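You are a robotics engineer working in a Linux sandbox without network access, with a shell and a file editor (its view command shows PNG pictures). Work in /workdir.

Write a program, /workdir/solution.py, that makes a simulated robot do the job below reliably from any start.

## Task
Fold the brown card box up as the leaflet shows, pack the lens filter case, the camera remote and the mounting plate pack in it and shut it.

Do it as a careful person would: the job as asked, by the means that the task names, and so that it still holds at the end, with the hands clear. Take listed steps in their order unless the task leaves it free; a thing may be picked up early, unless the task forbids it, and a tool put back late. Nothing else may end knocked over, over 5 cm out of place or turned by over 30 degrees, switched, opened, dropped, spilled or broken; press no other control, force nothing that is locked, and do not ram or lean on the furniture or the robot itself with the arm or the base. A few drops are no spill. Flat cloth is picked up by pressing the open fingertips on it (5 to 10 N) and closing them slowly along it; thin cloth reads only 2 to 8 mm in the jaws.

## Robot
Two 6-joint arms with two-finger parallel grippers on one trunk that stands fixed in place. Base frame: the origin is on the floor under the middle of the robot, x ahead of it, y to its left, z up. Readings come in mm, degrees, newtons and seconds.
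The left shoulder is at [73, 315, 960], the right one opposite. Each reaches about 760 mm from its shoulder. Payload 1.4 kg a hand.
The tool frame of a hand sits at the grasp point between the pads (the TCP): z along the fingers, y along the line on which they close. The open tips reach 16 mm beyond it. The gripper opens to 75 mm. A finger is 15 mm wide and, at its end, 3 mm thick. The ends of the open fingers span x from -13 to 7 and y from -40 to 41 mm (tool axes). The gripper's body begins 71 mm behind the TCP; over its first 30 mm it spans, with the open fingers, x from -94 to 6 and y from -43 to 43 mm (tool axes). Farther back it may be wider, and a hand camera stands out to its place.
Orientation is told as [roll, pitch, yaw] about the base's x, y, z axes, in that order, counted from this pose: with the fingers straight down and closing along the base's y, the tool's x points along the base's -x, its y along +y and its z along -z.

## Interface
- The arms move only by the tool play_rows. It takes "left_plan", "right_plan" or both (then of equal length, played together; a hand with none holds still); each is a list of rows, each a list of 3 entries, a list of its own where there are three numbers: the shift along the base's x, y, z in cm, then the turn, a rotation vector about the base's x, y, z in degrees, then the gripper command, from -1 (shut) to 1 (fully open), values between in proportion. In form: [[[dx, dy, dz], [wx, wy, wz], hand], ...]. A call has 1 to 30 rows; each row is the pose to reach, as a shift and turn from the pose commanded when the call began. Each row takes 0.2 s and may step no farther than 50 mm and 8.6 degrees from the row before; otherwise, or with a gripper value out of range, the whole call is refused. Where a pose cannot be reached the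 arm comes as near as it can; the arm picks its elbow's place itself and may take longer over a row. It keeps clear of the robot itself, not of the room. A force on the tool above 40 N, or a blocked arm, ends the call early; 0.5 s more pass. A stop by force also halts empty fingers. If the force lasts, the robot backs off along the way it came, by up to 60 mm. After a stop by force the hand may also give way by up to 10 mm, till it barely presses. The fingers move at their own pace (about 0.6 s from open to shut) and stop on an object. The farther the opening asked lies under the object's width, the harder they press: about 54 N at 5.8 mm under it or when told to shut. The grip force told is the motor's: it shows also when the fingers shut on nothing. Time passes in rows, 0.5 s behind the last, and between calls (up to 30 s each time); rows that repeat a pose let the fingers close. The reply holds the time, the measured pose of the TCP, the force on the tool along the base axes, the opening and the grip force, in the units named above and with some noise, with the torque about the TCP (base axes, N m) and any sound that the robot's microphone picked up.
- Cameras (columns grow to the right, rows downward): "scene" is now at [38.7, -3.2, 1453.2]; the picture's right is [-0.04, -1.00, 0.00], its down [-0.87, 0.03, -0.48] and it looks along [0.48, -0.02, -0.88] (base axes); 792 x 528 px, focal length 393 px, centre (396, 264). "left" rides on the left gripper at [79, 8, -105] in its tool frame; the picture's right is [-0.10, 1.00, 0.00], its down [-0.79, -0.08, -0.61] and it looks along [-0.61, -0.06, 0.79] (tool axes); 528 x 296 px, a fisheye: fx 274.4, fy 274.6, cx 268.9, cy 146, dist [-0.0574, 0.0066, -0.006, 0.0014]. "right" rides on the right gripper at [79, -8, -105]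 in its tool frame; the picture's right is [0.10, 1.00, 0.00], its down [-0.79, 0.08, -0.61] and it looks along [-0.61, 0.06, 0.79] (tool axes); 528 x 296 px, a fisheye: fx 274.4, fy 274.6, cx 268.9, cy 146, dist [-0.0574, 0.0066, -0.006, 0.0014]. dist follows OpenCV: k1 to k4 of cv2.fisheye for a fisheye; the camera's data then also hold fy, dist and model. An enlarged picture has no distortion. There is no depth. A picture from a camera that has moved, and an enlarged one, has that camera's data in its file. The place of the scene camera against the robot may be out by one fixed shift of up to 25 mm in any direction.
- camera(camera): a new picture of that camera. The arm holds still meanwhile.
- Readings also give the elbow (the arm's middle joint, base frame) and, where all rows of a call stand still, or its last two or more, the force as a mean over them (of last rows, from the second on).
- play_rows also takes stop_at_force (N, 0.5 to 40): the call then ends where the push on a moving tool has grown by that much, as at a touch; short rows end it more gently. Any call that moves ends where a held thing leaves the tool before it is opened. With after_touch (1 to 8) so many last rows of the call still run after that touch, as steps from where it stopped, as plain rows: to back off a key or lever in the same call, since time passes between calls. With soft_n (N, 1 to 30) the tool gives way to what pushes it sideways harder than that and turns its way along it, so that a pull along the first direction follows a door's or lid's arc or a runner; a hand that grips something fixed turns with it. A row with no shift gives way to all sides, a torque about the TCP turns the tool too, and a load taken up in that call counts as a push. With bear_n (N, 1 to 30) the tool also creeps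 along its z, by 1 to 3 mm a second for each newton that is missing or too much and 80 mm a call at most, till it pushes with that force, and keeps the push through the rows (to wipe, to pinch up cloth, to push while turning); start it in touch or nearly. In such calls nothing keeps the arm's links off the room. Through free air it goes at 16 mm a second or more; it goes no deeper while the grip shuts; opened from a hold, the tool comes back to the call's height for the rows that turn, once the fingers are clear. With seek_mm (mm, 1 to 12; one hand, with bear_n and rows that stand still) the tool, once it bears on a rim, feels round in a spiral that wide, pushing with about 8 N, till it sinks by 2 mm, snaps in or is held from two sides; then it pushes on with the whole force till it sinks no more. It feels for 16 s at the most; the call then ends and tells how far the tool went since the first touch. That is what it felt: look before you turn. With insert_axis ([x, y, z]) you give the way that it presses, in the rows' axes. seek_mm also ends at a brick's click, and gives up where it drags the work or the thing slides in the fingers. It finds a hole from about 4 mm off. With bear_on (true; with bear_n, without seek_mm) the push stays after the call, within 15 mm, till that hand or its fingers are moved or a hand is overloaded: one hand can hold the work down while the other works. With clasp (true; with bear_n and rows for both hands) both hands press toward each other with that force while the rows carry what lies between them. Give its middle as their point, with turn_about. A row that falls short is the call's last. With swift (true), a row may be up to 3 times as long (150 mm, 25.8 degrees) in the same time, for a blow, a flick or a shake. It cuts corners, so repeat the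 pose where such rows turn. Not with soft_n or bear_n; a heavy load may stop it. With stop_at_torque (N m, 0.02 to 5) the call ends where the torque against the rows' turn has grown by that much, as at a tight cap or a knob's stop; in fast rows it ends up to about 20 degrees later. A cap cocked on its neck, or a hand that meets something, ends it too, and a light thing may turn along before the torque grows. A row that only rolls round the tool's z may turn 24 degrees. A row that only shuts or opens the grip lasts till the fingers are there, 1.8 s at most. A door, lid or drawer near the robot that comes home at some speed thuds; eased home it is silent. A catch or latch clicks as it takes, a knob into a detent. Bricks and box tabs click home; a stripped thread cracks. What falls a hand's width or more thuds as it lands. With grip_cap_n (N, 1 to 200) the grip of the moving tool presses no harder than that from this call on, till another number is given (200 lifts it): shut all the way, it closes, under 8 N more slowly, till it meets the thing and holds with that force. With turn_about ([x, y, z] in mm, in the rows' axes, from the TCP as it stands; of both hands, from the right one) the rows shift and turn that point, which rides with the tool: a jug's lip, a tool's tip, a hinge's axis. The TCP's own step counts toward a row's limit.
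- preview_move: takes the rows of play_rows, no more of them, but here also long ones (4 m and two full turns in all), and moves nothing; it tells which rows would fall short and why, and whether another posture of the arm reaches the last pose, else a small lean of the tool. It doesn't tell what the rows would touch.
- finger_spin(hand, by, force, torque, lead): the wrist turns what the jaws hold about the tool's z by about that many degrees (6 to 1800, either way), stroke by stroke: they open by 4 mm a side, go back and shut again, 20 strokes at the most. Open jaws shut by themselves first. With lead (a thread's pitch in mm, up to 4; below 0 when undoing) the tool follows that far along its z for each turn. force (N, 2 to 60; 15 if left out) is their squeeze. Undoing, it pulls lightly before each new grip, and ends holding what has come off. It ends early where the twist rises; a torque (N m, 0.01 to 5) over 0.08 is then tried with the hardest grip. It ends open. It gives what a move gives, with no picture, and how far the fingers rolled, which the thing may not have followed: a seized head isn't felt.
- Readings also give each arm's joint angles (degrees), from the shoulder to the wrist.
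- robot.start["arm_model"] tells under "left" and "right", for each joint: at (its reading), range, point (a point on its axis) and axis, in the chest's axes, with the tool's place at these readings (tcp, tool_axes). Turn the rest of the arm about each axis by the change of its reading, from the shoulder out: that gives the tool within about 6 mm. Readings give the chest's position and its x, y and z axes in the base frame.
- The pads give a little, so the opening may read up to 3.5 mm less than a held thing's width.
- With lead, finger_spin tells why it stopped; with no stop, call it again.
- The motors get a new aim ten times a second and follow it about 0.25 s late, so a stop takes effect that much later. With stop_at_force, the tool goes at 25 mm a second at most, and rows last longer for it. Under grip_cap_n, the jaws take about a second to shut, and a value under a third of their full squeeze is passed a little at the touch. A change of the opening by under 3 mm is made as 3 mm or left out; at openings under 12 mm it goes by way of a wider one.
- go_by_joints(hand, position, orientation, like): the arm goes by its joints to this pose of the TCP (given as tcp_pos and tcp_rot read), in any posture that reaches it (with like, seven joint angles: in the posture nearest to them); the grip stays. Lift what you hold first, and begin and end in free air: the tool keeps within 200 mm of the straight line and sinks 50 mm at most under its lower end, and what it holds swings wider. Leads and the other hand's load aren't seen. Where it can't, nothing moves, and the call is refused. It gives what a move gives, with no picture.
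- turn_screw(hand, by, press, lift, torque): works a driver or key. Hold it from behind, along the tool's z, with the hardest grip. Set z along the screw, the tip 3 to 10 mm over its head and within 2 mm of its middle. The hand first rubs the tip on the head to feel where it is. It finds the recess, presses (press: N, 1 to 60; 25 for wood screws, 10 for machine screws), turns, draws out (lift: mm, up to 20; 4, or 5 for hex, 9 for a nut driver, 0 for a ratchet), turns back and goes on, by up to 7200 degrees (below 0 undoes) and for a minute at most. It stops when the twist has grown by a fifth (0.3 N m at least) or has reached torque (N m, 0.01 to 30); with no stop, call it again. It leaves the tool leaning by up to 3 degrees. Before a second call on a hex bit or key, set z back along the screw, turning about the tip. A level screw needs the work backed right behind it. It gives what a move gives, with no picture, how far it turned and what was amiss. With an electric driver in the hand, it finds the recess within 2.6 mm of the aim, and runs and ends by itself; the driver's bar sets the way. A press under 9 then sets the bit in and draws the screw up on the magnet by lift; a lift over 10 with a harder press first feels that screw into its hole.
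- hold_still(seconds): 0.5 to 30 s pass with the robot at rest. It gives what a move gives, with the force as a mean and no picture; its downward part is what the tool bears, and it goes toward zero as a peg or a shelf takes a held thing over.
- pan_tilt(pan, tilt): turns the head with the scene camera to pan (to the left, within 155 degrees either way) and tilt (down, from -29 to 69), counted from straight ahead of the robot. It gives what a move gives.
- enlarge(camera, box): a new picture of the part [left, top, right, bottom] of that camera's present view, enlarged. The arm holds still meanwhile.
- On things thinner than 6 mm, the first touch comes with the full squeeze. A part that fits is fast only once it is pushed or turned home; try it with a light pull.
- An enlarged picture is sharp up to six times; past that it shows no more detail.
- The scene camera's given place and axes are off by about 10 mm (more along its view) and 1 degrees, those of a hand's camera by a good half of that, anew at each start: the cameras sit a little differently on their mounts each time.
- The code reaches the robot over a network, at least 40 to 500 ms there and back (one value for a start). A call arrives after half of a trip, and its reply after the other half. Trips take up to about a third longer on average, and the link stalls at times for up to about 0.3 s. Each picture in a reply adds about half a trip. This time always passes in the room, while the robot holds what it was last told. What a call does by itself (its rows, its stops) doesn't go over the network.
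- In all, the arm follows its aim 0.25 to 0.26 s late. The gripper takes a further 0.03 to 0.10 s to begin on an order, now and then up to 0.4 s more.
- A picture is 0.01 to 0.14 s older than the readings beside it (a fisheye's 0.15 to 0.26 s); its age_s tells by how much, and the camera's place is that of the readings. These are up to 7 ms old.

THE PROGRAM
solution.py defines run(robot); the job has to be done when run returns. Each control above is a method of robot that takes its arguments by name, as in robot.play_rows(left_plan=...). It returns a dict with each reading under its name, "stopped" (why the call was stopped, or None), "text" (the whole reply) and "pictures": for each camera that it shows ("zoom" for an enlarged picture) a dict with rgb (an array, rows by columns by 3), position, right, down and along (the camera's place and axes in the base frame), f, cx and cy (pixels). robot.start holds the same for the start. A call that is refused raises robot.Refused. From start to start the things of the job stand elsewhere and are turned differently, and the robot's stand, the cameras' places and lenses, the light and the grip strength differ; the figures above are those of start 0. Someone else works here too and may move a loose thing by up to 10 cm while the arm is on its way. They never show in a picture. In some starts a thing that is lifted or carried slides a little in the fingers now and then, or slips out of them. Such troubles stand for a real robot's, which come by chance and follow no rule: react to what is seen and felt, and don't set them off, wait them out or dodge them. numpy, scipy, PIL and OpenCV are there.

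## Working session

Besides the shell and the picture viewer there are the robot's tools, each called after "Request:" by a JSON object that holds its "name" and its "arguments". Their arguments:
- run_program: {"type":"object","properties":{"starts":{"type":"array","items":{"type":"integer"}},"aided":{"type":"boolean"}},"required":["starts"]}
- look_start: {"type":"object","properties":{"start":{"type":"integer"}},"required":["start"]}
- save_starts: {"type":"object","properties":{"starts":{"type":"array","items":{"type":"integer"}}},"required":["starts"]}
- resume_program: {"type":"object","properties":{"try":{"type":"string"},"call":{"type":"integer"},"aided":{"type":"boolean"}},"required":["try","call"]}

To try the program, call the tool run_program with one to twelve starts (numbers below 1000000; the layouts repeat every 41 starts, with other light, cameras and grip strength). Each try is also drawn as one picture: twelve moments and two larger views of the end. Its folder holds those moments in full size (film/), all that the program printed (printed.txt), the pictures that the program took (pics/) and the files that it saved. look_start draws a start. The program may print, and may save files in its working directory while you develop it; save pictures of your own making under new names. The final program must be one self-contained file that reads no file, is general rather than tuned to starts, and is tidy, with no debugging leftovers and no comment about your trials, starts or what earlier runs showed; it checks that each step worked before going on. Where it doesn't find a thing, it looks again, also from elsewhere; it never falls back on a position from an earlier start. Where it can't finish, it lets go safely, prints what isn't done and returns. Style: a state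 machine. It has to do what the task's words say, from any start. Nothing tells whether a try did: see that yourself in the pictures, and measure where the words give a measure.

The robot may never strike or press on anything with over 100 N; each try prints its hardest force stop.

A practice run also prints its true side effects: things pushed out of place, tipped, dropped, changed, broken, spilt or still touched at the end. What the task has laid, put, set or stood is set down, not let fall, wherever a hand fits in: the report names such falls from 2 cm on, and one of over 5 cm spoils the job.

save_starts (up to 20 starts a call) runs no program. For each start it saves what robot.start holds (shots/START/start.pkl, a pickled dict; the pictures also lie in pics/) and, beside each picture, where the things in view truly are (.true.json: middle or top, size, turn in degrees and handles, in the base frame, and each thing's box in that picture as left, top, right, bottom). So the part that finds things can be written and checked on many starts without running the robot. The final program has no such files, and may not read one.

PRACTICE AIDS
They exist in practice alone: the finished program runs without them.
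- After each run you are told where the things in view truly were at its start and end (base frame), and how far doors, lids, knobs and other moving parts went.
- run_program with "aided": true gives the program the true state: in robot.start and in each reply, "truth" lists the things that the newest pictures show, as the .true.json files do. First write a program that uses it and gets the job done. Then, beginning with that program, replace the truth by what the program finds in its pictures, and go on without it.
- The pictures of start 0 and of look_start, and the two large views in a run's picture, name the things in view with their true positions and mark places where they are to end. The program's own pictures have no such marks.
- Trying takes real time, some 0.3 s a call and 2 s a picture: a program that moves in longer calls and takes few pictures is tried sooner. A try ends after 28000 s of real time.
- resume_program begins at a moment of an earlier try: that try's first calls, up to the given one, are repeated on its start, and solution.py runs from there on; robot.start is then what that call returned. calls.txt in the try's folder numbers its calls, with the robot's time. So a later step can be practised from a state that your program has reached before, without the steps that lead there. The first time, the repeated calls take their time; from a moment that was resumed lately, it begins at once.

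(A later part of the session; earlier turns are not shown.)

```bash
cd /workdir && sed -n 281,540p src/d_vision.py
```

```text
# ---------------------------------------------------------------------------------------------
# Finding the box and the things
# ---------------------------------------------------------------------------------------------

CHAINS = (("front", "top", "inner"), ("back", "lid", "flap"))


class BoxFit:
    """Fits the box to a picture: its silhouette to the card's colour, its cut edges to the flutes that show in them."""

    def __init__(self, view, card, former):
        self.view, self.card, self.former = view, card, former
        self.pixel = view.pixel_size(former.place.origin)
        corners = np.sqrt(np.maximum(cv2.cornerMinEigenVal(view.light, 3), 0))
        self.flutes = np.clip(cv2.GaussianBlur(corners, (0, 0), 1.0) / 0.04, 0, 1)

    def score(self, box):
        turns, shifts = box.transforms()
        panels = EDGE_PANELS[FLUTED]
        edges = np.einsum("nij,nj->ni", turns[panels], EDGE_POINTS[FLUTED]) + shifts[panels]
        mask = self.view.silhouette(SOLIDS @ np.swapaxes(turns, 1, 2) + shifts[:, None])
        return covered(self.card, mask) * self.pixel**2 + 20 * self.view.sample(self.flutes, edges).sum()

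    def quality(self, box):
        return contrast(self.card, self.view.silhouette(box.solids()), 5 / self.pixel)

    def slide(self, box, step):
        return box.changed(best_place(lambda place: self.score(box.changed(place)), box.place, step, step / 3))

    def fold(self, box, ranges, doubt=0):
        """The best of all combinations of angles. Doubt is the price of leaving the former ones."""
        trials = [box.changed(**dict(zip(ranges, angles))) for angles in grid(*ranges.values())]
        change = np.array([sum(abs(trial.angles[name] - self.former.angles[name]) for name in ranges) for trial in trials])
        return trials[np.argmax([self.score(trial) for trial in trials] - doubt * np.log1p(change / 3))]

    def search(self, box, expected):
        """Try the expected ranges of angles: together for panels that hang on one another, then singly."""
        for chain in CHAINS:
            names = [name for name in chain if name in expected]
            if len(names) > 1:
                box = self.fold(box, {name: np.linspace(*expected[name], 20 if len(names) == 2 else 9) for name in names})
        for name, (low, high) in expected.items():
            box = self.fold(box, {name: np.arange(low, high + 1, 1.5)})
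        return box

    def polish(self, box, expected):
        for name in list(PANELS)[1:]:
            low, high = expected.get(name, (0, max(self.former.angles[name] + 5, 96)))
            for reach, step in ((24, 2), (1.5, 0.5)):
                angles = np.unique(np.clip(box.angles[name] + np.arange(-reach, reach + step, step), low, high))
                box = self.fold(box, {name: angles}, 0 if name in expected else 60)
        return box

    def fit(self, places, expected):
        guess = self.former.changed(**{name: np.mean(limits) for name, limits in expected.items()})
        box = max((self.slide(guess.changed(place), 12) for place in places), key=self.score)
        for step in (6, 3):
            box = self.slide(self.search(box, expected), step)
        return self.slide(self.polish(box, expected), 1.5)


def ring(radius, count=8):
    return radius * turn(2, np.arange(count) * 360 / count)[..., 0]


class ItemFit:
    """Finds a thing in a picture: the case by its green, the pack by its red, the remote by its buttons."""

    BUTTONS = np.array([(0, 25.5, ITEM_HEIGHT), (-8.3, 2.5, ITEM_HEIGHT), (8.3, 2.5, ITEM_HEIGHT), (0, -15.5, ITEM_HEIGHT)])
    PROBES = BUTTONS[:, None] + vec(1.45, 1, 1, 1)[:, None, None] * np.vstack([ring(2.2), ring(6.8)])

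    def __init__(self, view, name):
        self.view, self.name, self.buttons = view, name, name == "camera remote"
        colour = (view.greenness - 0.05) / 0.06 if name == "lens filter case" else (view.redness - 0.5) / 0.2
        self.colour = np.clip(colour, -1, 1)

    def marks(self, place):
        """How well each of the remote's buttons stands out from the ring around it."""
        probes = place.world(self.PROBES)
        values = np.vstack([self.view.sample(self.view.redness, probes[0]), -self.view.sample(self.view.light, probes[1:])])
        return np.tanh((values[:, :8].mean(axis=1)[:, None] - values[:, 8:]) / 0.5)

    def mask(self, place):
        return self.view.silhouette(item_corners(self.name, place)[None])

    def score(self, place):
        return self.marks(place).mean() if self.buttons else covered(self.colour, self.mask(place))

    def quality(self, place):
        if self.buttons:
            return np.sort(self.marks(place), axis=1)[:, 1:4].mean(axis=1).min()
        mask, pixel = self.mask(place), self.view.pixel_size(place.origin)
        around = cv2.dilate(mask, disc(10 / pixel)) - cv2.dilate(mask, disc(4 / pixel))
        return (self.colour[mask > 0] > 0).mean() - 2 * (self.colour[around > 0] > 0).mean() if around.any() else 0

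    def seeds(self, region):
        """Spots within a region of the ground map that have the thing's colour and about its size."""
        image, size = (self.view.redness, 5) if self.buttons else (self.colour, 18)
        top = self.view.sample(image, GROUND + ITEM_HEIGHT * UP)
        blobs = cv2.GaussianBlur(top, (0, 0), size / CELL) - cv2.GaussianBlur(top, (0, 0), 2 * size / CELL)
        peaks = (blobs == cv2.dilate(blobs, disc(2 * size / CELL))) & (blobs > 0.04) & (region > 0)
        peaks &= self.view.shows(GROUND, shut_fingers=False)
        return GROUND[peaks][np.argsort(-blobs[peaks])[:16 if self.buttons else 4]]

    def find(self, region):
        """The thing's place, or None."""
        found = []
        for seed in self.seeds(region):
            places = [Place(*(seed - self.buttons * turn(2, yaw) @ self.BUTTONS[0])[:2], yaw)
                      for yaw in range(0, 360 if self.buttons else 180, 8)]
            found.append(best_place(self.score, max(places, key=self.score), 3, 6))
        best = max(found, key=self.quality, default=None)
        return best if best and self.quality(best) > 0.3 else None


class Eyes:
    """All that the job knows of the table comes from here."""

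    def __init__(self, rig):
        self.rig = rig
        self.head, self.cameras = None, {}
        self.colours, self.background, self.room, self.table_edge = None, None, None, None

    def picture(self, camera):
        real = camera if camera == "scene" else self.rig.real(camera)
        return self.rig.call("camera", camera=real)["pictures"][real]

    def from_head(self, picture):
        view = View(picture, self.rig.sign)
        view.position, view.axes = self.head.position, self.head.axes
        return view

    def from_hand(self, hand):
        view, camera = View(self.picture(hand), self.rig.sign), self.cameras[hand]
        view.position, view.axes = camera.camera(self.rig.told(hand), camera.errors)
        return view

    def enlarged(self, points, margin):
        pixels, size = self.head.project(points) + 0.5, self.head.size
        if self.rig.sign < 0:
            pixels[:, 0] = size[0] - pixels[:, 0]
        needed = np.ptp(pixels, axis=0) + 2 * margin / self.head.pixel_size(points.mean(axis=0))
        half = size * np.clip((needed / size).max(), 1 / 6, 1) / 2
        middle = np.clip((pixels.min(axis=0) + pixels.max(axis=0)) / 2, half, size - half)
        box = [round(value) for value in (*(middle - half), *(middle + half))]
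        return self.from_head(self.rig.call("enlarge", camera="scene", box=box)["pictures"]["zoom"])

    def blank(self):
        """Find the flat blank, and mirror the rig if its front wall points to the right."""
        for pan, tilt in ((0, 55), (0, 62), (15, 48), (-15, 48)):
            self.rig.call("pan_tilt", pan=pan, tilt=tilt)
            picture = self.picture("scene")
            places, scores = zip(*(find_blank(View(picture, sign * self.rig.sign)) for sign in (1, -1)))
            if scores[1] > scores[0]:
                self.rig.mirror()
            self.head, box = View(picture, self.rig.sign), Box(places[np.argmax(scores)])
            if self.align_head(box, 24) > 0.5:
                return box
        raise Stuck("the flat blank is not to be seen")

    def align_head(self, box, reach):
        view = self.enlarged(box.corners(), 40)
        fit = locate_camera(view, box.place, reach, (25, 1.5))[1]
        self.head.position, self.head.axes = view.position, view.axes
        self.colours = card_colours(view, box.place)
        return fit

    def survey(self):
        """Find the blank, and measure the arms and all cameras against it while it lies still."""
        for _ in range(3):
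            box = self.blank()
            for hand in HANDS:
                camera = self.cameras[hand] = HandCamera(hand, View(self.picture(hand), self.rig.sign), self.rig.told(hand))
                self.rig.move(**{hand: [jaws(0)]})
                for pose in camera.viewpoints(box, 18):
                    self.rig.travel(hand, pose)
                    self.rig.wait(0.5)
                    camera.views.append(View(self.picture(hand), self.rig.sign))
                    camera.poses.append(self.rig.told(hand))
                self.rig.park()
            former = self.head.project(box.corners())
            if self.align_head(box, 8) < 0.5 or length(self.head.project(box.corners()) - former).max() > 1.5:
                continue
            place = calibrate_arms(self.cameras.values(), box.place)
            if min(np.any(camera.weights, axis=(1, 2)).sum() for camera in self.cameras.values()) >= 8:
                self.rig.arms = {hand: camera.arm(camera.errors) for hand, camera in self.cameras.items()}
                self.head.position = place.world(box.place.local(self.head.position))
                self.head.axes = place.axes @ box.place.axes.T @ self.head.axes
                self.map_table(Box(place))
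                return Box(place)
        raise Stuck("the arms cannot be measured against the blank")

    def map_table(self, box):
        """Note what the table looks like without the blank and the things, and where it has room."""
        view = self.from_head(self.picture("scene"))
        self.table_edge = find_table_edge(view, box)
        items = [item_corners(name, item) for name, item in self.items().items()]
        taken, beyond_edge = ground_mask([*box.solids(), *items], 20) > 0, GROUND[..., 0] < self.table_edge + 6
        card = cv2.dilate(view.sample(card_map(view, *self.colours), GROUND), disc(1))
        self.background = np.float32(np.where(beyond_edge, 1, np.where(taken, -1, card)))
        warmth = view.sample(view.warmth, GROUND)
        table = ~taken & ~beyond_edge & (GROUND[..., 0] < box.place.x + 150) & (abs(GROUND[..., 1]) < 450)
        strange = (warmth > np.percentile(warmth[table], 90) + 0.12) | (view.sample(view.greenness, GROUND) > 0.05)
        strange = cv2.morphologyEx(np.uint8(strange & ~taken | beyond_edge), cv2.MORPH_OPEN, disc(2))
        self.room = CELL * ndimage.distance_transform_edt(strange == 0)

    def room_at(self, points):
        """How far points lie from the table's edges and from whatever stands on it for good."""
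        return ndimage.map_coordinates(self.room, np.moveaxis(ground_cells(points), -1, 0), order=1)

    def box(self, former, goal, expected):
        """The box as it is now. It may have gone to a goal, and some of its angles may have changed within ranges."""
        places = [former.place] + ([goal] if goal else [])
        for margin in (35, 150, 300):
            limits = [former.changed(place, **{name: ends[end] for name, ends in expected.items()})
                      for place in places for end in (0, 1)]
            view = self.enlarged(np.concatenate([box.corners() for box in limits]), margin)
            card, background = card_map(view, *self.colours), view.from_ground(self.background)
            card = (1 - background) / 2 * (card - (1 + background) / 2) * (view.redness < 0.7)
            fit = BoxFit(view, card, former)
            box = fit.fit(places, expected)
            if fit.quality(box) > 0.5 and view.shows(box.corners()).all():
                return box
            places = places + [box.place]
        raise Stuck("the box is not to be seen as expected")

    def table_views(self):
        """Ever closer views of the whole table, the last ones from the hands."""
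        yield self.from_head(self.picture("scene"))
        for y in (300, -300):
            yield self.enlarged(grid((200, 800), (y - 340, y + 340), [TABLE]), 0)
        for hand, side in zip(HANDS, (1, -1)):
            for y in (480, 250, 20):
                self.rig.travel(hand, Pose(vec(330, side * y, 1030), FINGERS_DOWN))
                self.rig.move(**{hand: [jaws(0)]}, rest=2)
                view = self.from_hand(hand)
                self.rig.park()
                yield view

    def items(self):
        """The places of the three things."""
        found, region = {}, np.uint8(GROUND[..., 0] > self.table_edge)
        for view in self.table_views():
            found |= {name: ItemFit(view, name).find(region) for name in ITEMS if not found.get(name)}
            if all(found.values()):
                return found
        raise Stuck(f"the {next(name for name in ITEMS if not found[name])} is not to be seen")

    def item(self, name, near, hand=None):
        """A close look for one thing, from the head or from a hand. None if it is not there."""
        corners = item_corners(name, near)
        view = self.from_hand(hand) if hand else self.enlarged(corners, 40)
        return ItemFit(view, name).find(ground_mask([corners], 20))
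```

```bash
cd /workdir && sed -n 1,290p src/e_skills.py
```

```text
# ---------------------------------------------------------------------------------------------
# Folding
# ---------------------------------------------------------------------------------------------

LEANS = (0, 10, -10, 20, -20, 30, -30)
IN_REACH = 32


def easiest(options, costs):
    index = int(np.argmin(costs))
    return options[index], float(costs[index])


class Hands:
    """The single moves of the job. Each starts from the box as it was last seen."""

    def __init__(self, rig):
        self.rig = rig

    def plane(self, hand, place, name, shift=0, side=1, lean=0):
        _, point, inward, _ = PANELS[name]
        inward = place.vector(*inward)
        return Plane(self.rig, hand, place.point(*point) + np.cross(UP, inward) * shift, inward, side, lean)

    def choose(self, hand, name, stages, leans=LEANS, play=None, load=None, edge=0):
        """The easiest way (shift, side, lean) for a hand to work at a crease, and its cost.

        Stages pair places of the box with fingertip poses (u, z, roll) that are needed there.
        A load (u, force) is pressed down in the last of these. The panel's rim, where the hand
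        meets it, should lie beyond the x of an edge.
        """
        ways = [(shift * side, side, lean) for shift in np.linspace(*(play or PLAY[name]), 5)
                for side in (1, -1) for lean in leans]
        costs = np.zeros(len(ways))
        for place, keys in stages:
            planes = [self.plane(hand, place, name, *way) for way in ways]
            tips, axes = map(np.array, zip(*(plane.keys(keys) for plane in planes)))
            costs = np.maximum(costs, strain(hand, tips, axes))
        if load:
            force = 4 * planes[0].inward - load[1] * UP
            at = np.array([plane.point(load[0], 0) for plane in planes])
            costs += np.maximum(0, sag(hand, tips[:, -1], axes[:, -1], force, at) - 15)
        costs += [3 * max(0, edge - plane.point(-DEPTH[name], 0)[0]) for plane in planes]
        return easiest(ways, costs + [abs(shift) / 50 + 0.15 * abs(lean) for shift, _, lean in ways])

    def pressing_axes(self, hand, tips, bodies, along, strict=3):
        """Tool axes for shut fingers on the card, with the hand's width along a direction."""
        options = [(frame(-body, turn(2, yaw) @ along), strict * abs(sind(yaw)) + 3 * index)
                   for index, body in enumerate(bodies) for yaw in range(0, 360, 15)]
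        axes = np.array([[option] * len(tips) for option, _ in options])
        costs = strain(hand, np.array(tips), axes) + [extra for _, extra in options]
        return easiest(options, costs)[0][0]

    def drag(self, start, goal, table_edge):
        """Slide the flat blank under two fingertips."""
        spots = {}
        for hand, b in zip(HANDS, (110, -200)):
            short = max(table_edge + 35, 290) - min(place.point(0, b)[0] for place in (start, goal))
            spots[hand] = (np.clip(short, -20, 70), b)
        axes = {}
        for hand, out in zip(HANDS, (1, -1)):
            tips = [place.point(*spots[hand], z) for place in (start, goal) for z in (3, 70)]
            bodies = [vec(-back, 0.35 * out, 1) for back in (0, 0.25, 0.5)]
            axes[hand] = self.pressing_axes(hand, tips, bodies, vec(0, out, 0))

        def both(tips, press=0, pulls=dict.fromkeys(HANDS, 0)):
            return {hand: [aim(hand, tip, axes[hand], 0, pulls[hand] - UP * press) for tip in tips[hand]]
                    for hand in HANDS}

        def over(places, z):
            return {hand: [place.point(*spots[hand], z) for place in places] for hand in HANDS}

        for hand, poses in both(over([start], 60)).items():
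            self.rig.travel(hand, poses[0])
        self.rig.move(**both(over([start], 14)), rest=1, grip_cap_n=200)
        self.rig.move(**both(over([start], 1), 5), step=10)
        ways = {hand: goal.point(*spot) - start.point(*spot) for hand, spot in spots.items()}
        headings = {hand: way / max(length(way), 15) for hand, way in ways.items()}
        ends = {hand: self.rig.tip(hand) + ways[hand] + 8 * headings[hand] for hand in HANDS}
        pulls = {hand: 3.5 * headings[hand] for hand in HANDS}
        places = [start.towards(goal, share) for share in (0.25, 0.5, 0.75, 1)]
        for _ in range(4):
            self.rig.move(**both(over(places, 1), 5, pulls), step=15, rest=1)
            short = {hand: (ends[hand] - self.rig.tip(hand)) * (1, 1, 0) for hand in HANDS}
            if max(map(length, short.values())) < 6:
                break
            places = [goal]
            pulls = {hand: pulls[hand] + short[hand] / max(6, length(short[hand]) / 2) for hand in HANDS}
        tips = {hand: self.rig.tip(hand) for hand in HANDS}
        self.rig.move(**both({hand: [tips[hand]] for hand in HANDS}, 3))
        self.rig.move(**both({hand: [tips[hand] + UP * z for z in (10, 20, 80)] for hand in HANDS}))

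    def carry(self, box, goal):
        """Slide the box by a side that stands."""
        options = []
        for name in ("near", "far"):
            angle = box.angles[name]
            if angle > 60:
                keys = [(*(vec(0, 1.5) + r * ray(angle)), angle - 90) for r in (37, 100)]
                for hand in HANDS:
                    way, cost = self.choose(hand, name, [(box.place, keys), (goal, keys)], play=(-35, 35))
                    options.append((cost, hand, name, way))
        _, hand, name, way = min(options)
        angle = box.angles[name]

        def pose(place, height, width):
            return self.plane(hand, place, name, *way).pose(*(vec(0, 1.5) + height * ray(angle)), angle - 90, width)

        self.rig.travel(hand, pose(box.place, 100, 40))
        self.rig.move(**{hand: [pose(box.place, 80, 40), pose(box.place, 37, 40)]}, rest=1)
        self.rig.move(**{hand: [jaws(0)]}, rest=1, grip_cap_n=200)
        path = [pose(box.place.towards(goal, share), 37, 0) for share in np.linspace(0, 1, 7)[1:]]
        self.rig.move(**{hand: path}, step=20, swing=5, rest=1)
        self.rig.settle(hand, path[-1])
        self.rig.move(**{hand: [jaws(30), pose(goal, 100, 30)]})

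    def hold(self, hand, place, a, b, press, lean=(0, 0), pull=0):
        """Pin the card to the table with shut fingers, the hand leaning by angles along a and b."""
        tip = place.point(a, b, CARD)
        body = place.vector(*np.tan(np.radians(lean)), 1)
        axes = self.pressing_axes(hand, [tip], [body], place.vector(1, 0), 25)
        self.rig.travel(hand, aim(hand, tip + 100 * UP, axes))
        self.rig.move(**{hand: [aim(hand, tip + 75 * UP, axes, 0), aim(hand, tip + 15 * UP, axes, 0)]},
                      rest=1, grip_cap_n=200)
        self.rig.move(**{hand: [aim(hand, tip, axes, 0, -2 * UP),
                                aim(hand, tip, axes, 0, place.vector(0, pull, -press))]}, step=12)
        return hand, tip, axes

    def unhold(self, hold):
        hand, tip, axes = hold
        self.rig.move(**{hand: [aim(hand, tip + UP * height, axes, 0) for height in (10, 110)]}, step=20)

    def pry(self, box, name, hand, table_edge, offset):
        """Start a panel that lies flat: one fingertip pins its crease, the other levers its edge."""
        depth, press = DEPTH[name], 20
        keys = ((-30, 0, -4), (-26, 10, 18), (-23, 18, 38))
        way, _ = self.choose(hand, name, [(box.place, keys)], load=(15, press), edge=table_edge + 20)
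        plane = self.plane(hand, box.place, name, *way)
        width, middle, roll = min(75, depth + 22), 2 - depth / 2 + offset, -3.0

        def flat(z, width, force):
            return plane.pose(middle, z, roll, width, push=(0, -force), at=(middle, 0))

        plane.arrive(flat(70, width, 0), flat(15, width, 0), times=2)
        plane.go(flat(1.5, width, 2), flat(1.5, width, 0.6 * press), step=12)
        z = np.clip(plane.where()[1], -10, 10)
        gain, former = 0.07, 0
        for _ in range(5):
            plane.go(flat(z, width, 0.8 * press))
            centre = plane.pressure_centre()
            if -26 < centre < 4:
                break
            gain *= 0.6 if centre * former < 0 else 1
            former, roll = centre, roll + gain * (-11 - centre)
        plane.go(flat(z, depth + 5, 0.8 * press), grip_cap_n=30)
        plane.level = roll

        def lever(roll, shift, push):
            return plane.pose(u, z, roll, depth - 15, width / 2, (push, -press), (u + shift, 0))

        for roll, squeeze in ((4, 8), (12, 10), (21, 12), (30, 13), (38, 14)):
            width = plane.width()
            u, z = plane.where(width / 2)
            lead = [lever(0, -width / 2, 0), lever(0, -width / 3, 1), lever(1, -width / 6, 2)] if roll == 4 else []
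            plane.go(*lead, lever(roll, min(roll, 23) * 13 / press, 3), swing=3, grip_cap_n=squeeze)
            if self.rig.squeeze(hand) < 2 and plane.width() < depth - 8:
                break
        width = plane.width()
        plane.go(plane.pose(u, z, 0.8 * roll, 75, width / 2, (0, -5), (u, 0)),
                 plane.pose(u, z + 8, 0.3 * roll, 75, width / 2), plane.pose(u, 70, 0, 75, 37.5), step=20, swing=6)

    def pinch(self, plane, depth, angle):
        """Shut the jaws on a panel that has left the table; this stands it upright between them."""
        width = min(75, depth * cosd(angle) + 22)
        z = 0 if angle < 35 else depth * sind(angle) - 22
        bite = depth * sind(angle) - z
        middle = width / 2 - depth * cosd(angle) - 13
        plane.arrive(plane.pose(middle, 90, 0, width), plane.pose(middle, max(z + 15, 15), 0, width))
        if z:
            plane.go(plane.pose(middle, z + 1.5, 0, width))
        else:
            plane.go(*[plane.pose(middle, 1.5, 0, width, push=(0, -force), at=(middle, 0)) for force in (2, 5)],
                     step=12)
            plane.bias = plane.bias + UP * np.clip(plane.where()[1] - 1.5, -8, 8)
        touch = bite / np.tan(np.radians(min(angle, 85)))
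        poses = []
        for width, lead in [(w, w + 5) for w in np.arange(touch + 4, 12, -5)] + [(0, 10), (0, 5), (0, 0)]:
            now = max(angle, atand(bite, lead))
            u = min(lead, touch) / 2 - depth * cosd(now)
            poses.append(plane.pose(u, 1.5 + depth * sind(now) - bite, 0, width, push=(0, -4), at=(u / 2, 0)))
        plane.go(*poses, rest=1)
        if 1 < plane.width() < 8:
            return True
        plane.go(jaws(40), plane.pose(0, 100, 0, 40))
        return False

    @staticmethod
    def crease_under(plane):
        """Where the pinched panel's crease is (u), and how far above it the fingertips are."""
        u, z = plane.where()
        radius = (z - 1.5) / cosd(plane.roll())
        return u - radius * sind(plane.roll()), radius

    def fold_over(self, box, name, hand, goal):
        """Pinch a panel, slide the box to the goal by it, and fold it so far that it rests upright."""
        depth = DEPTH[name]
        r = depth - 20
        for peak in (48, 44, 40):
            stages = [(box.place, ((-25, 0, 0), (0, r, 0), (0, 90, 0))),
                      (goal, ((0, r, 0), (0, 90, 0), (r * sind(peak), r * cosd(peak), peak)))]
            way, cost = self.choose(hand, name, stages, leans=LEANS[:5])
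            if cost < IN_REACH:
                break
        plane = self.plane(hand, box.place, name, *way)
        if not self.pinch(plane, depth, box.angles[name]):
            return False
        foot, radius = self.crease_under(plane)
        floor = plane.bias[2]

        def roll(place, angle, press, moment, out=0, width=0):
            plane = self.plane(hand, place, name, *way)
            plane.bias = UP * floor
            u, z = vec(foot, 1.5) + (radius - floor + out) * ray(90 + angle)
            return plane.pose(u, z, angle, width, push=(0, -press), at=(foot + 1000 * moment / max(press, 1), 0))

        if not box.place.near(goal, 1, 1):
            path = [roll(box.place.towards(goal, share), 0, 0, 0) for share in np.linspace(0, 1, 5)]
            plane.go(*path, step=20, swing=5, rest=1)
        plane.go(*[roll(goal, angle, 4, 0.2) for angle in np.linspace(0, peak, 7)[1:]], rest=1)
        self.rig.wait(5.5)
        rest = (76 + peak) * 0.63 - 90
        plane.go(*[roll(goal, angle, 1, 0) for angle in np.linspace(peak, rest, 5)[1:]],
                 jaws(30), roll(goal, rest, 0, 0, 45, 30))
        return True

    def flatten(self, box, name, hand, peak):
        """Press a standing panel far over, between a fingertip on the card and one behind it."""
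        depth, press, shove = DEPTH[name], 17, 5
        u = min(69 - depth * cosd(box.angles[name]), depth + 8)
        keys = ((u - 37, 0, 0), (u - 37, 80, 0), (u - 32, 22, 32), (u - 10, 10, 32))
        way, _ = self.choose(hand, name, [(box.place, keys)], load=(u - 5, press))
        plane = self.plane(hand, box.place, name, *way)
        tips, axes = plane.keys(keys)
        press *= min(1, 18.5 / sag(hand, tips[-1], axes[-1], 4 * plane.inward - press * UP, plane.point(u - 5, 0)))
        z = 3

        def pose(roll, width, force, back=0, push=0):
            return plane.pose(u, z, roll, width, width / 2, (push, -force), (u - back, 0))

        plane.arrive(plane.pose(u, 85, 0, 75, 37.5), plane.pose(u, 75, 0, 75, 37.5))
        plane.go(plane.pose(u, 15, 0, 75, 37.5), pose(4, 75, 2), pose(4, 75, 7), step=20)
        u, z = plane.where(37.5)
        plane.bias = vec(0, 0, 0)
        touch = vec(0, 1.5) + min(35, depth - 15) * ray(peak) + 1.5 * ray(peak - 90)
        width, roll = np.hypot(u - touch[0], touch[1] - 4), atand(touch[1] - 4, u - touch[0])
        if roll > 32:
            slope = np.tan(np.radians(180 - peak))
            width, roll = (u * slope - 1) / (sind(32) + cosd(32) * slope), 32
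        plane.go(pose(4, 75, press), pose(32, 70, press, 0, shove / 2),
                 *[pose(32, w, press, 8, shove) for w in np.linspace(70, width + 6, 6)[1:]], swing=5, rest=1)
        plane.go(pose(roll, width, press, 10, shove / 2), rest=2)
        self.rig.wait(5)
        u = plane.where(plane.width() / 2)[0]
        plane.go(pose(roll, width + 6, 0.7 * press, 5), pose(25, 50, 8), pose(15, 72, 6), pose(8, 75, 3),
                 plane.pose(u - 3, z + 15, 3, 75, 37.5), plane.pose(u - 10, 85, 0, 75, 37.5), step=20)

    def turn_ear(self, box, name):
        """Pinch an ear from above and twist it round its crease."""
        side_name, point, inward, _ = PANELS[name]
        sign, stand = np.sign(point[0]), box.angles[side_name]
        corner = box.place.point(sign * HALF, point[1], CARD / 2)
        straight = -box.place.vector(*inward)
        start, peak = max(20, box.angles[name]), 151

        def directions(tilt, angle):
            up = box.place.vector(sign * cosd(tilt), 0, sind(tilt))
            return up, straight * cosd(angle) + box.place.vector(-sign * sind(tilt), 0, cosd(tilt)) * sind(angle)

        def target(way, angle, height, free=False):
            side, lean, tilt = way
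            up, out = directions(tilt, angle)
            axes = frame(out * sind(lean) - up * cosd(lean), out * side)
            if not free:
                return corner + up * height + out * 40, axes
            true_up, out = directions(stand, angle if angle > 40 else angle / 3)
            return corner + true_up * 45 + up * (height - 45) + out * 40, axes

        ways = [(side, lean, tilt) for side in (1, -1) for lean in LEANS[:5] for tilt in (78, 85, 92, 99)]
```

```bash
cd /workdir && sed -n 291,560p src/e_skills.py
```

```text
        keys = ((start, 85, True), (start, 35), (peak / 2, 35), (peak, 35), (75, 85, True))
        tips, axes = (np.array([[target(way, *key)[part] for key in keys] for way in ways]) for part in (0, 1))
        margins = inverse_kinematics("left", tips - axes @ TIP, axes)[1].min(-1)
        way, _ = easiest(ways, [0.3 * (abs(lean) + abs(tilt - 85)) for _, lean, tilt in ways] - np.minimum(margins, 15))

        def pose(angle, height, width, press=0, free=False):
            return aim("left", *target(way, angle, height, free), width, -press * UP)

        self.rig.travel("left", pose(start, 85, 36, free=True))
        self.rig.move(left=[pose(start, 80, 36, free=True)], rest=1)
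        self.rig.move(left=[pose(start, 37, 36, free=True)], rest=1)
        self.rig.move(left=[jaws(0), pose(start, 37, 0)], grip_cap_n=200)
        self.rig.move(left=[pose(angle, 37, 0, 2) for angle in np.linspace(start, peak, 19)[1:]], swing=8.2, rest=1)
        self.rig.wait(5)
        rest = (peak - 14) * 0.64
        self.rig.move(left=[pose(angle, 37, 0) for angle in np.linspace(peak, rest, 8)[1:]], swing=8.2)
        self.rig.move(left=[jaws(28), pose(rest, 85, 28, free=True)])

    def hold_floor(self, place):
        return self.hold("right", place, 0, -15, 18, lean=(-5, -25), pull=3)

    def lift_front(self, box):
        """Pinch the inner wall and swing the front wall up by it, so that both stay half folded."""
        plane = self.plane("left", box.place, "inner", side=-1)
        if not self.pinch(plane, DEPTH["inner"], box.angles["inner"]):
            return False
        radius = self.crease_under(plane)[1]
        hold = self.hold_floor(box.place)
        plane = self.plane("left", box.place, "front", side=-1)

        def pose(angle, roll, force, width=0):
            edge = vec(0, 1.5) + WALL * ray(angle)
            return plane.pose(*(edge + radius * ray(90 + roll)), roll, width, push=force * ray(angle + 90), at=edge)

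        plane.go(*[pose(angle, 25 * angle / 85, 4.5) for angle in (10, 20, 30, 40, 55, 70, 85)], step=15)
        self.rig.wait(3)
        plane.go(pose(70, 15, 2), pose(52, 0, 0), rest=1)
        plane.go(jaws(30), pose(52, 0, 0).raised(45, 30))
        self.unhold(hold)
        return True

    def roll_front(self, box):
        """Stand the front wall up, roll the inner wall over the ears and press its tabs home."""
        hold = self.hold_floor(box.place)
        plane = self.plane("left", box.place, "front", -42, side=-1)
        self.rig.travel("left", plane.straddle(-110, 100, -30, 72))
        plane.go(plane.straddle(-110, 100, -30, 72), plane.straddle(-115, 45, -68, 72),
                 plane.straddle(-100, 32, -68, 72), rest=1, grip_cap_n=200)
        plane.bias = self.rig.settle("left", plane.straddle(-100, 32, -68, 72))
        poses = [plane.straddle(u, 32, -68, 72, (force, 0)) for u, force in ((-50, 2), (-20, 2.5), (-2.5, 4))]
        poses += [plane.span(on_inner_wall(fold, 52), vec(-3, 34), (3, min(-2, -4.5 * sind(fold))))
                  for fold in (50, 65, 80, 90, 100)]
        plane.go(*poses, step=22, swing=6, rest=1)
        plane.go(*[plane.span(vec(*inner), vec(-5, z), (0, -force), inner)
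                   for inner, z, force in (((48, 46), 30, 8), ((46, 36), 24, 12), ((44, 24), 18, 12))], step=12, rest=2)
        plane.go(plane.span(vec(44, 10), vec(-3, 10), (0, -6), (40, 8)), rest=2)
        plane.go(*[plane.span(vec(u, 12), vec(-1.5, 12), (0, -2)) for u in (36, 30, 24, 18, 14)], rest=2)
        clicked = self.seat_tabs(plane)
        self.unhold(hold)
        return clicked

    def seat_tabs(self, plane):
        """Bear down on the wall's top with the fingers' roots while the tips squeeze the wall's foot."""
        def pose(lean, z, width, force):
            plane.lean = -lean
            tip, axes = plane.point(3.4, z) + plane.bias, plane.axes(0)
            return aim("left", tip, axes, width, -force * UP, tip + axes @ vec(-90, 0, -87))

        self.rig.sounds = ""
        plane.go(*[pose(lean, 12, 15, 4) for lean in (12, 18, 24)], swing=4, rest=2)
        for force in (20, 25):
            plane.go(pose(24, 16, 15, 12), pose(24, 16, 15, 12), pose(24, 16, 15, force), rest=3)
            for width in (8, 15, 0):
                plane.go(pose(24, 16, width, force), rest=5)
            if "click" in self.rig.sounds:
                break
        plane.go(pose(24, 20, 30, 0), rest=1)
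        plane.go(pose(10, 100, 30, 0))
        return "click" in self.rig.sounds

    def plane_for(self, hand, place, name, poses, sides=(1, -1)):
        """The plane in which a hand reaches all that poses(plane) gives most easily."""
        leans = LEANS + (40, -40)
        planes = [self.plane(hand, place, name, 0, side, lean) for side in sides for lean in leans]
        rows = [poses(plane) for plane in planes]
        axes = np.array([[pose.axes for pose in row] for row in rows])
        tips = np.array([[pose.position for pose in row] for row in rows]) + axes @ TIP
        return easiest(planes, strain(hand, tips, axes) + [0.15 * abs(plane.lean) for plane in planes])[0]

    def raise_back(self, box):
        """Lift the lid by its flap, then push it on from below until the back wall is upright."""
        flap, top = box.angles["flap"], 58
        rest = (top - 22) * 0.55
        hold = self.hold("left", box.place, 0, 25, 12, lean=(0, 25))

        def by_flap(plane, angle, out, width, force=0):
            bend = min(0.42 * angle, 8)
            tip = on_lid(angle - bend, bend, LID) + out * ray(angle + flap)
            return plane.pose(*tip, 0.92 * angle + flap - 90, width, push=force * ray(angle + 90))

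        def from_below(plane, angle, force=0, slip=0):
            tip = on_lid(angle, 0, LID + slip, -2) - 42 * ray(max(angle, 44))
            return plane.pose(*tip, 0.4 * max(0, angle - 44) - 65, 0, push=force * ray(angle + 90))

        def from_behind(plane, angle, force=0):
            return plane.pose(*on_lid(90, angle, 135, -4), -45, 0, push=force * ray(180 + angle))

        if box.angles["back"] + box.angles["lid"] < 17:
            keys = ((0, 80), (0, 26), (25, 26), (top, 26), (20, 75))
            plane = self.plane_for("right", box.place, "back", lambda p: [by_flap(p, *key, 0) for key in keys])
            plane.arrive(by_flap(plane, 0, 80, 40), by_flap(plane, 0, 70, 40))
            plane.go(by_flap(plane, 0, 26, 40), rest=1)
            plane.go(jaws(0), rest=2)
            plane.go(*[by_flap(plane, angle, 26, 0, 1.5) for angle in np.linspace(0, top, 9)[1:]], step=25, rest=5)
            plane.go(*[by_flap(plane, angle, 26, 0) for angle in np.linspace(top, rest, 4)[1:]], step=25)
            plane.go(jaws(30), by_flap(plane, rest, 75, 30))
        else:
            rest = box.angles["back"] + box.angles["lid"]
        plane = self.plane_for("right", box.place, "back",
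                               lambda p: [from_below(p, angle) for angle in (rest - 5, 50, 90)] + [from_behind(p, 30)])
        edge = on_lid(rest, 0, LID)
        self.rig.travel("right", plane.pose(*(edge + (-50, 80)), -10, 0))
        plane.go(plane.pose(*(edge + (-50, 0)), -55, 0), plane.pose(*(edge + (-20, -40)), -65, 0),
                 from_below(plane, rest - 4), rest=1)
        plane.go(*[from_below(plane, angle, 1.2, 0.08 * (angle - rest)) for angle in np.linspace(rest, 90, 8)], step=25)
        plane.go(from_behind(plane, 12, 2.5), from_behind(plane, 24, 2), from_behind(plane, 32, 1.5), rest=10)
        plane.go(from_behind(plane, 15), *[from_below(plane, angle) for angle in (90, 75, 60)],
                 plane.pose(-170, 220, -20, 0))
        self.unhold(hold)

    def shut_lid(self, box):
        """The right hand brings the lid over, the left hand tucks its flap in, the right presses it home."""
        def behind(plane, angle, forward=0, down=0):
            wall, start, way = vec(-1.5, 48), on_lid(90, angle, 0, -5.5), ray(90 + angle)
            along = way @ (wall - start)
            lid = start + way * (along + np.sqrt(along**2 - length(wall - start)**2 + 73**2))
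            return plane.span(lid, wall, (forward, -down), lid)

        def stop(angle, forward):
            pose = behind(back, angle)
            tip = back.point(-1.5, 48)
            return aim("right", pose.position + pose.axes @ TIP, pose.axes, pose.width, back.inward * forward, tip)

        def over(plane, angle, distance, width, slant=36, push=(0, 0)):
            u, z = on_lid(90, angle, distance, -2)
            return plane.pose(2 * HALF - u, z, 90 - angle - slant, width, width / 2, push)

        front = self.plane_for("left", box.place, "front", lambda p: [
            p.straddle(-14, 100, 0, 36), p.straddle(-2, 30, 0, 10), p.straddle(-2, 30, -35, 36),
            p.straddle(-50, 100, -35, 36), over(p, 40, 150, 75, 50), over(p, 79, 120, 50)])
        back = self.plane_for("right", box.place, "back", lambda p: [
            p.straddle(-200, 28, -68, 30), p.straddle(-100, 28, -68, 50), behind(p, 20), behind(p, 90)])

        front.arrive(front.straddle(-14, 100, 0, 36), front.straddle(-14, 75, 0, 36))
        front.go(front.straddle(-14, 30, 0, 36))
        front.go(jaws(0), rest=4, grip_cap_n=15)
        back.arrive(back.straddle(-250, 110, -45, 30), back.straddle(-230, 28, -68, 30))
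        back.go(back.straddle(-120, 28, -68, 40), back.straddle(-75, 35, -68, 60, (1, 0)),
                back.straddle(-40, 44, -68, 73, (2, 0)), behind(back, 20, 4), step=20, rest=1)
        front.go(*[front.straddle(-2, 30, roll, width, (force, 0))
                   for roll, width, force in ((-5, 14, 2), (-15, 22, 3), (-25, 30, 3), (-35, 36, 3))])
        back.go(*[behind(back, angle, 3, angle / 25) for angle in (30, 40, 50)], swing=6, rest=1)
        self.rig.move(right=[behind(back, 52, 0, 2.5)], left=[front.straddle(-2, 30, -35, 36)])
        front.go(front.straddle(-50, 100, -35, 36), front.straddle(-60, 190, -10, 75), front.straddle(0, 205, 0, 75))
        front.go(over(front, 54, 138, 75, 36), over(front, 62, 135, 75, 30, (0, -1)), step=15, rest=1)
        self.rig.move(left=[over(front, 63, 135, 62, 33, (1, -1)), over(front, 64, 128, 52, 36, (2, -1)),
                            over(front, 65, 122, 50, 36, (3.5, -1))],
                      right=[stop(54, 1), stop(54, 2), stop(54, 3.5)], step=8, rest=2)
        self.rig.move(left=[over(front, angle, 122, 50, 36, (3.5, -2)) for angle in (70, 75, 79)],
                      right=[stop(angle, 3.5) for angle in (58, 63, 68)], step=8, rest=2)
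        self.rig.move(left=[over(front, 79, 126, 62, 25, (1, -2))], right=[behind(back, 81, 1, 5)], swing=4, rest=1)
        front.go(over(front, 68, 135, 75, 25), front.straddle(-60, 150, -10, 75))
        back.go(behind(back, 86, 0, 8), behind(back, 92, 0, 15), swing=3, rest=10)
        back.go(behind(back, 90), behind(back, 88).raised(25), step=8, rest=1)
        self.rig.lift("right", 100)

    def grips(self, name, item, obstacles, leans, skews=(0,)):
        """Planes in which a hand can take a thing across its width, each with its cost."""
        width, depth = ITEMS[name]
        reach = min(75, width + 26) / 2 + 3
        ways = [(quarter + skew, side, lean, 0.25 * abs(skew) + 0.15 * abs(lean))
                for quarter in ((0, 90) if width == depth else (0,))
                for skew in skews for side in (1, -1) for lean in leans]
        result = []
        for hand in HANDS:
            planes = [Plane(self.rig, hand, item.origin, item.vector(cosd(yaw), sind(yaw)), side, lean)
                      for yaw, side, lean, _ in ways]
            tips, axes = map(np.array, zip(*(plane.keys(((0, 2, 0), (0, 80, 0))) for plane in planes)))
            outline = np.vstack([grid((7, -20), (-reach, reach), [0]), HAND_BODY])
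            points = tips[:, :1] + outline @ np.swapaxes(axes[:, 0], -1, -2)
            costs = strain(hand, tips, axes) + [way[-1] for way in ways] + 2 * obstacles(points).max(-1)
            result += zip(planes, costs)
        return sorted(result, key=lambda grip: grip[1])

    def reach_for(self, plane, name):
        """Hover where the hand's camera sees the thing ahead of the open fingers."""
        back = plane.along * plane.side * 20
        above, ready = (plane.pose(0, z, 0, min(75, ITEMS[name][0] + 26)) for z in (90, 60))
        self.rig.travel(plane.hand, above)
        plane.go(Pose(ready.position + back, ready.axes, ready.width), rest=2, grip_cap_n=200)

    def pick(self, plane, name):
        """Go down round a thing until the fingertips feel the table, and take it."""
        width = min(75, ITEMS[name][0] + 26)
        plane.go(plane.pose(0, 34, 0, width), rest=1)
        plane.bias = self.rig.settle(plane.hand, plane.pose(0, 34, 0, width))
        plane.go(plane.pose(0, 14, 0, width), *[plane.pose(0, 0, 0, width, push=(0, -force)) for force in (2, 6)],
                 step=14)
        floor = plane.where()[1]
        if floor < 11:
            plane.go(plane.pose(0, floor + 2, 0, width), plane.pose(0, floor + 2, 0, 0), rest=5, grip_cap_n=30)
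            if self.holds(plane.hand, name):
                plane.bias = plane.bias + UP * floor
                return True
        plane.go(jaws(width), plane.pose(0, 80, 0, width))
        return False

    def holds(self, hand, name):
        return abs(self.rig.width(hand) - ITEMS[name][0] + 1.5) < 5 and self.rig.squeeze(hand) > 5

    def put(self, source, target, name, height):
        """Carry the held thing at a height from one plane's origin to another's and set it down."""
        hand, width = source.hand, ITEMS[name][0] + 9
        target.bias = UP * source.bias[2]
        path = [source.pose(0, 25, 0, 0)]
        for share in np.linspace(0, 1, 6):
            path.append(self.aloft(source, target, share, height))
        path.append(target.pose(0, min(height, 75), 0, 0))
        for poses in (path[:2], path[2:]):
            source.go(*poses, rest=1)
            if not self.holds(hand, name):
                return False
        lead = self.rig.settle(hand, path[-1])
        target.bias = target.bias + lead * (1, 1, 0)
        target.go(target.pose(0, 14, 0, 0), step=15)
        target.go(target.pose(0, 1, 0, 0, push=(0, -4)), step=6, rest=1)
        z = target.where()[1] - source.bias[2] + lead[2]
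        target.go(target.pose(0, min(z, 20), 0, 0), jaws(width), rest=3)
        target.go(target.pose(0, 85, 0, width), step=20)
        return True

    @staticmethod
    def aloft(source, target, share, height):
        """A pose on the way between two planes, turning the way that the wrist allows."""
        ends = [plane.pose(0, height, 0, 0) for plane in (source, target)]
        low = [plane.pose(0, 60, 0, 0) for plane in (source, target)]
        joints = [inverse_kinematics(source.hand, pose.position, pose.axes)[0] for pose in low]
        axes = forward_kinematics(source.hand, joints[0] + share * (joints[1] - joints[0]))[3]
        tips = [pose.position + pose.axes @ TIP for pose in ends]
        tip = tips[0] + share * (tips[1] - tips[0])
        across = np.cross(unit((tip - SHOULDER[source.hand]) * (1, 1, 0)), UP)
        for tilt in range(0, 50, 5):
            tilted = Rotation.from_rotvec(across * np.radians(tilt)).as_matrix() @ axes
            if inverse_kinematics(source.hand, tip - tilted @ TIP, tilted)[1] > 6:
                break
        return aim(source.hand, tip, tilted, 0)

    def rake(self, name, item, shift):
        """Press on a thing that the jaws cannot take, and slide it."""
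        way, distance = unit(shift), length(shift)
        start = max(-12, distance / -5)
        options = [(Plane(self.rig, hand, item.origin - way * start, way, side), roll)
                   for hand in HANDS for side in (1, -1) for roll in (20, 35, 42, 50, 58)]
        (plane, roll), _ = easiest(options, [
            strain(plane.hand, *plane.keys(((0, 16, roll), (0, 70, roll), (distance, 16, roll)))) + 0.2 * roll
            for plane, roll in options])
        plane.arrive(plane.pose(0, 80, roll, 0), plane.pose(0, 40, roll, 0))
        plane.go(plane.pose(0, ITEM_HEIGHT, roll, 0, push=(0, -4)), step=8)
        plane.go(plane.pose(distance, ITEM_HEIGHT, roll, 0, push=(1.5, -4)), step=12, rest=1)
        self.rig.lift(plane.hand, 70)
```

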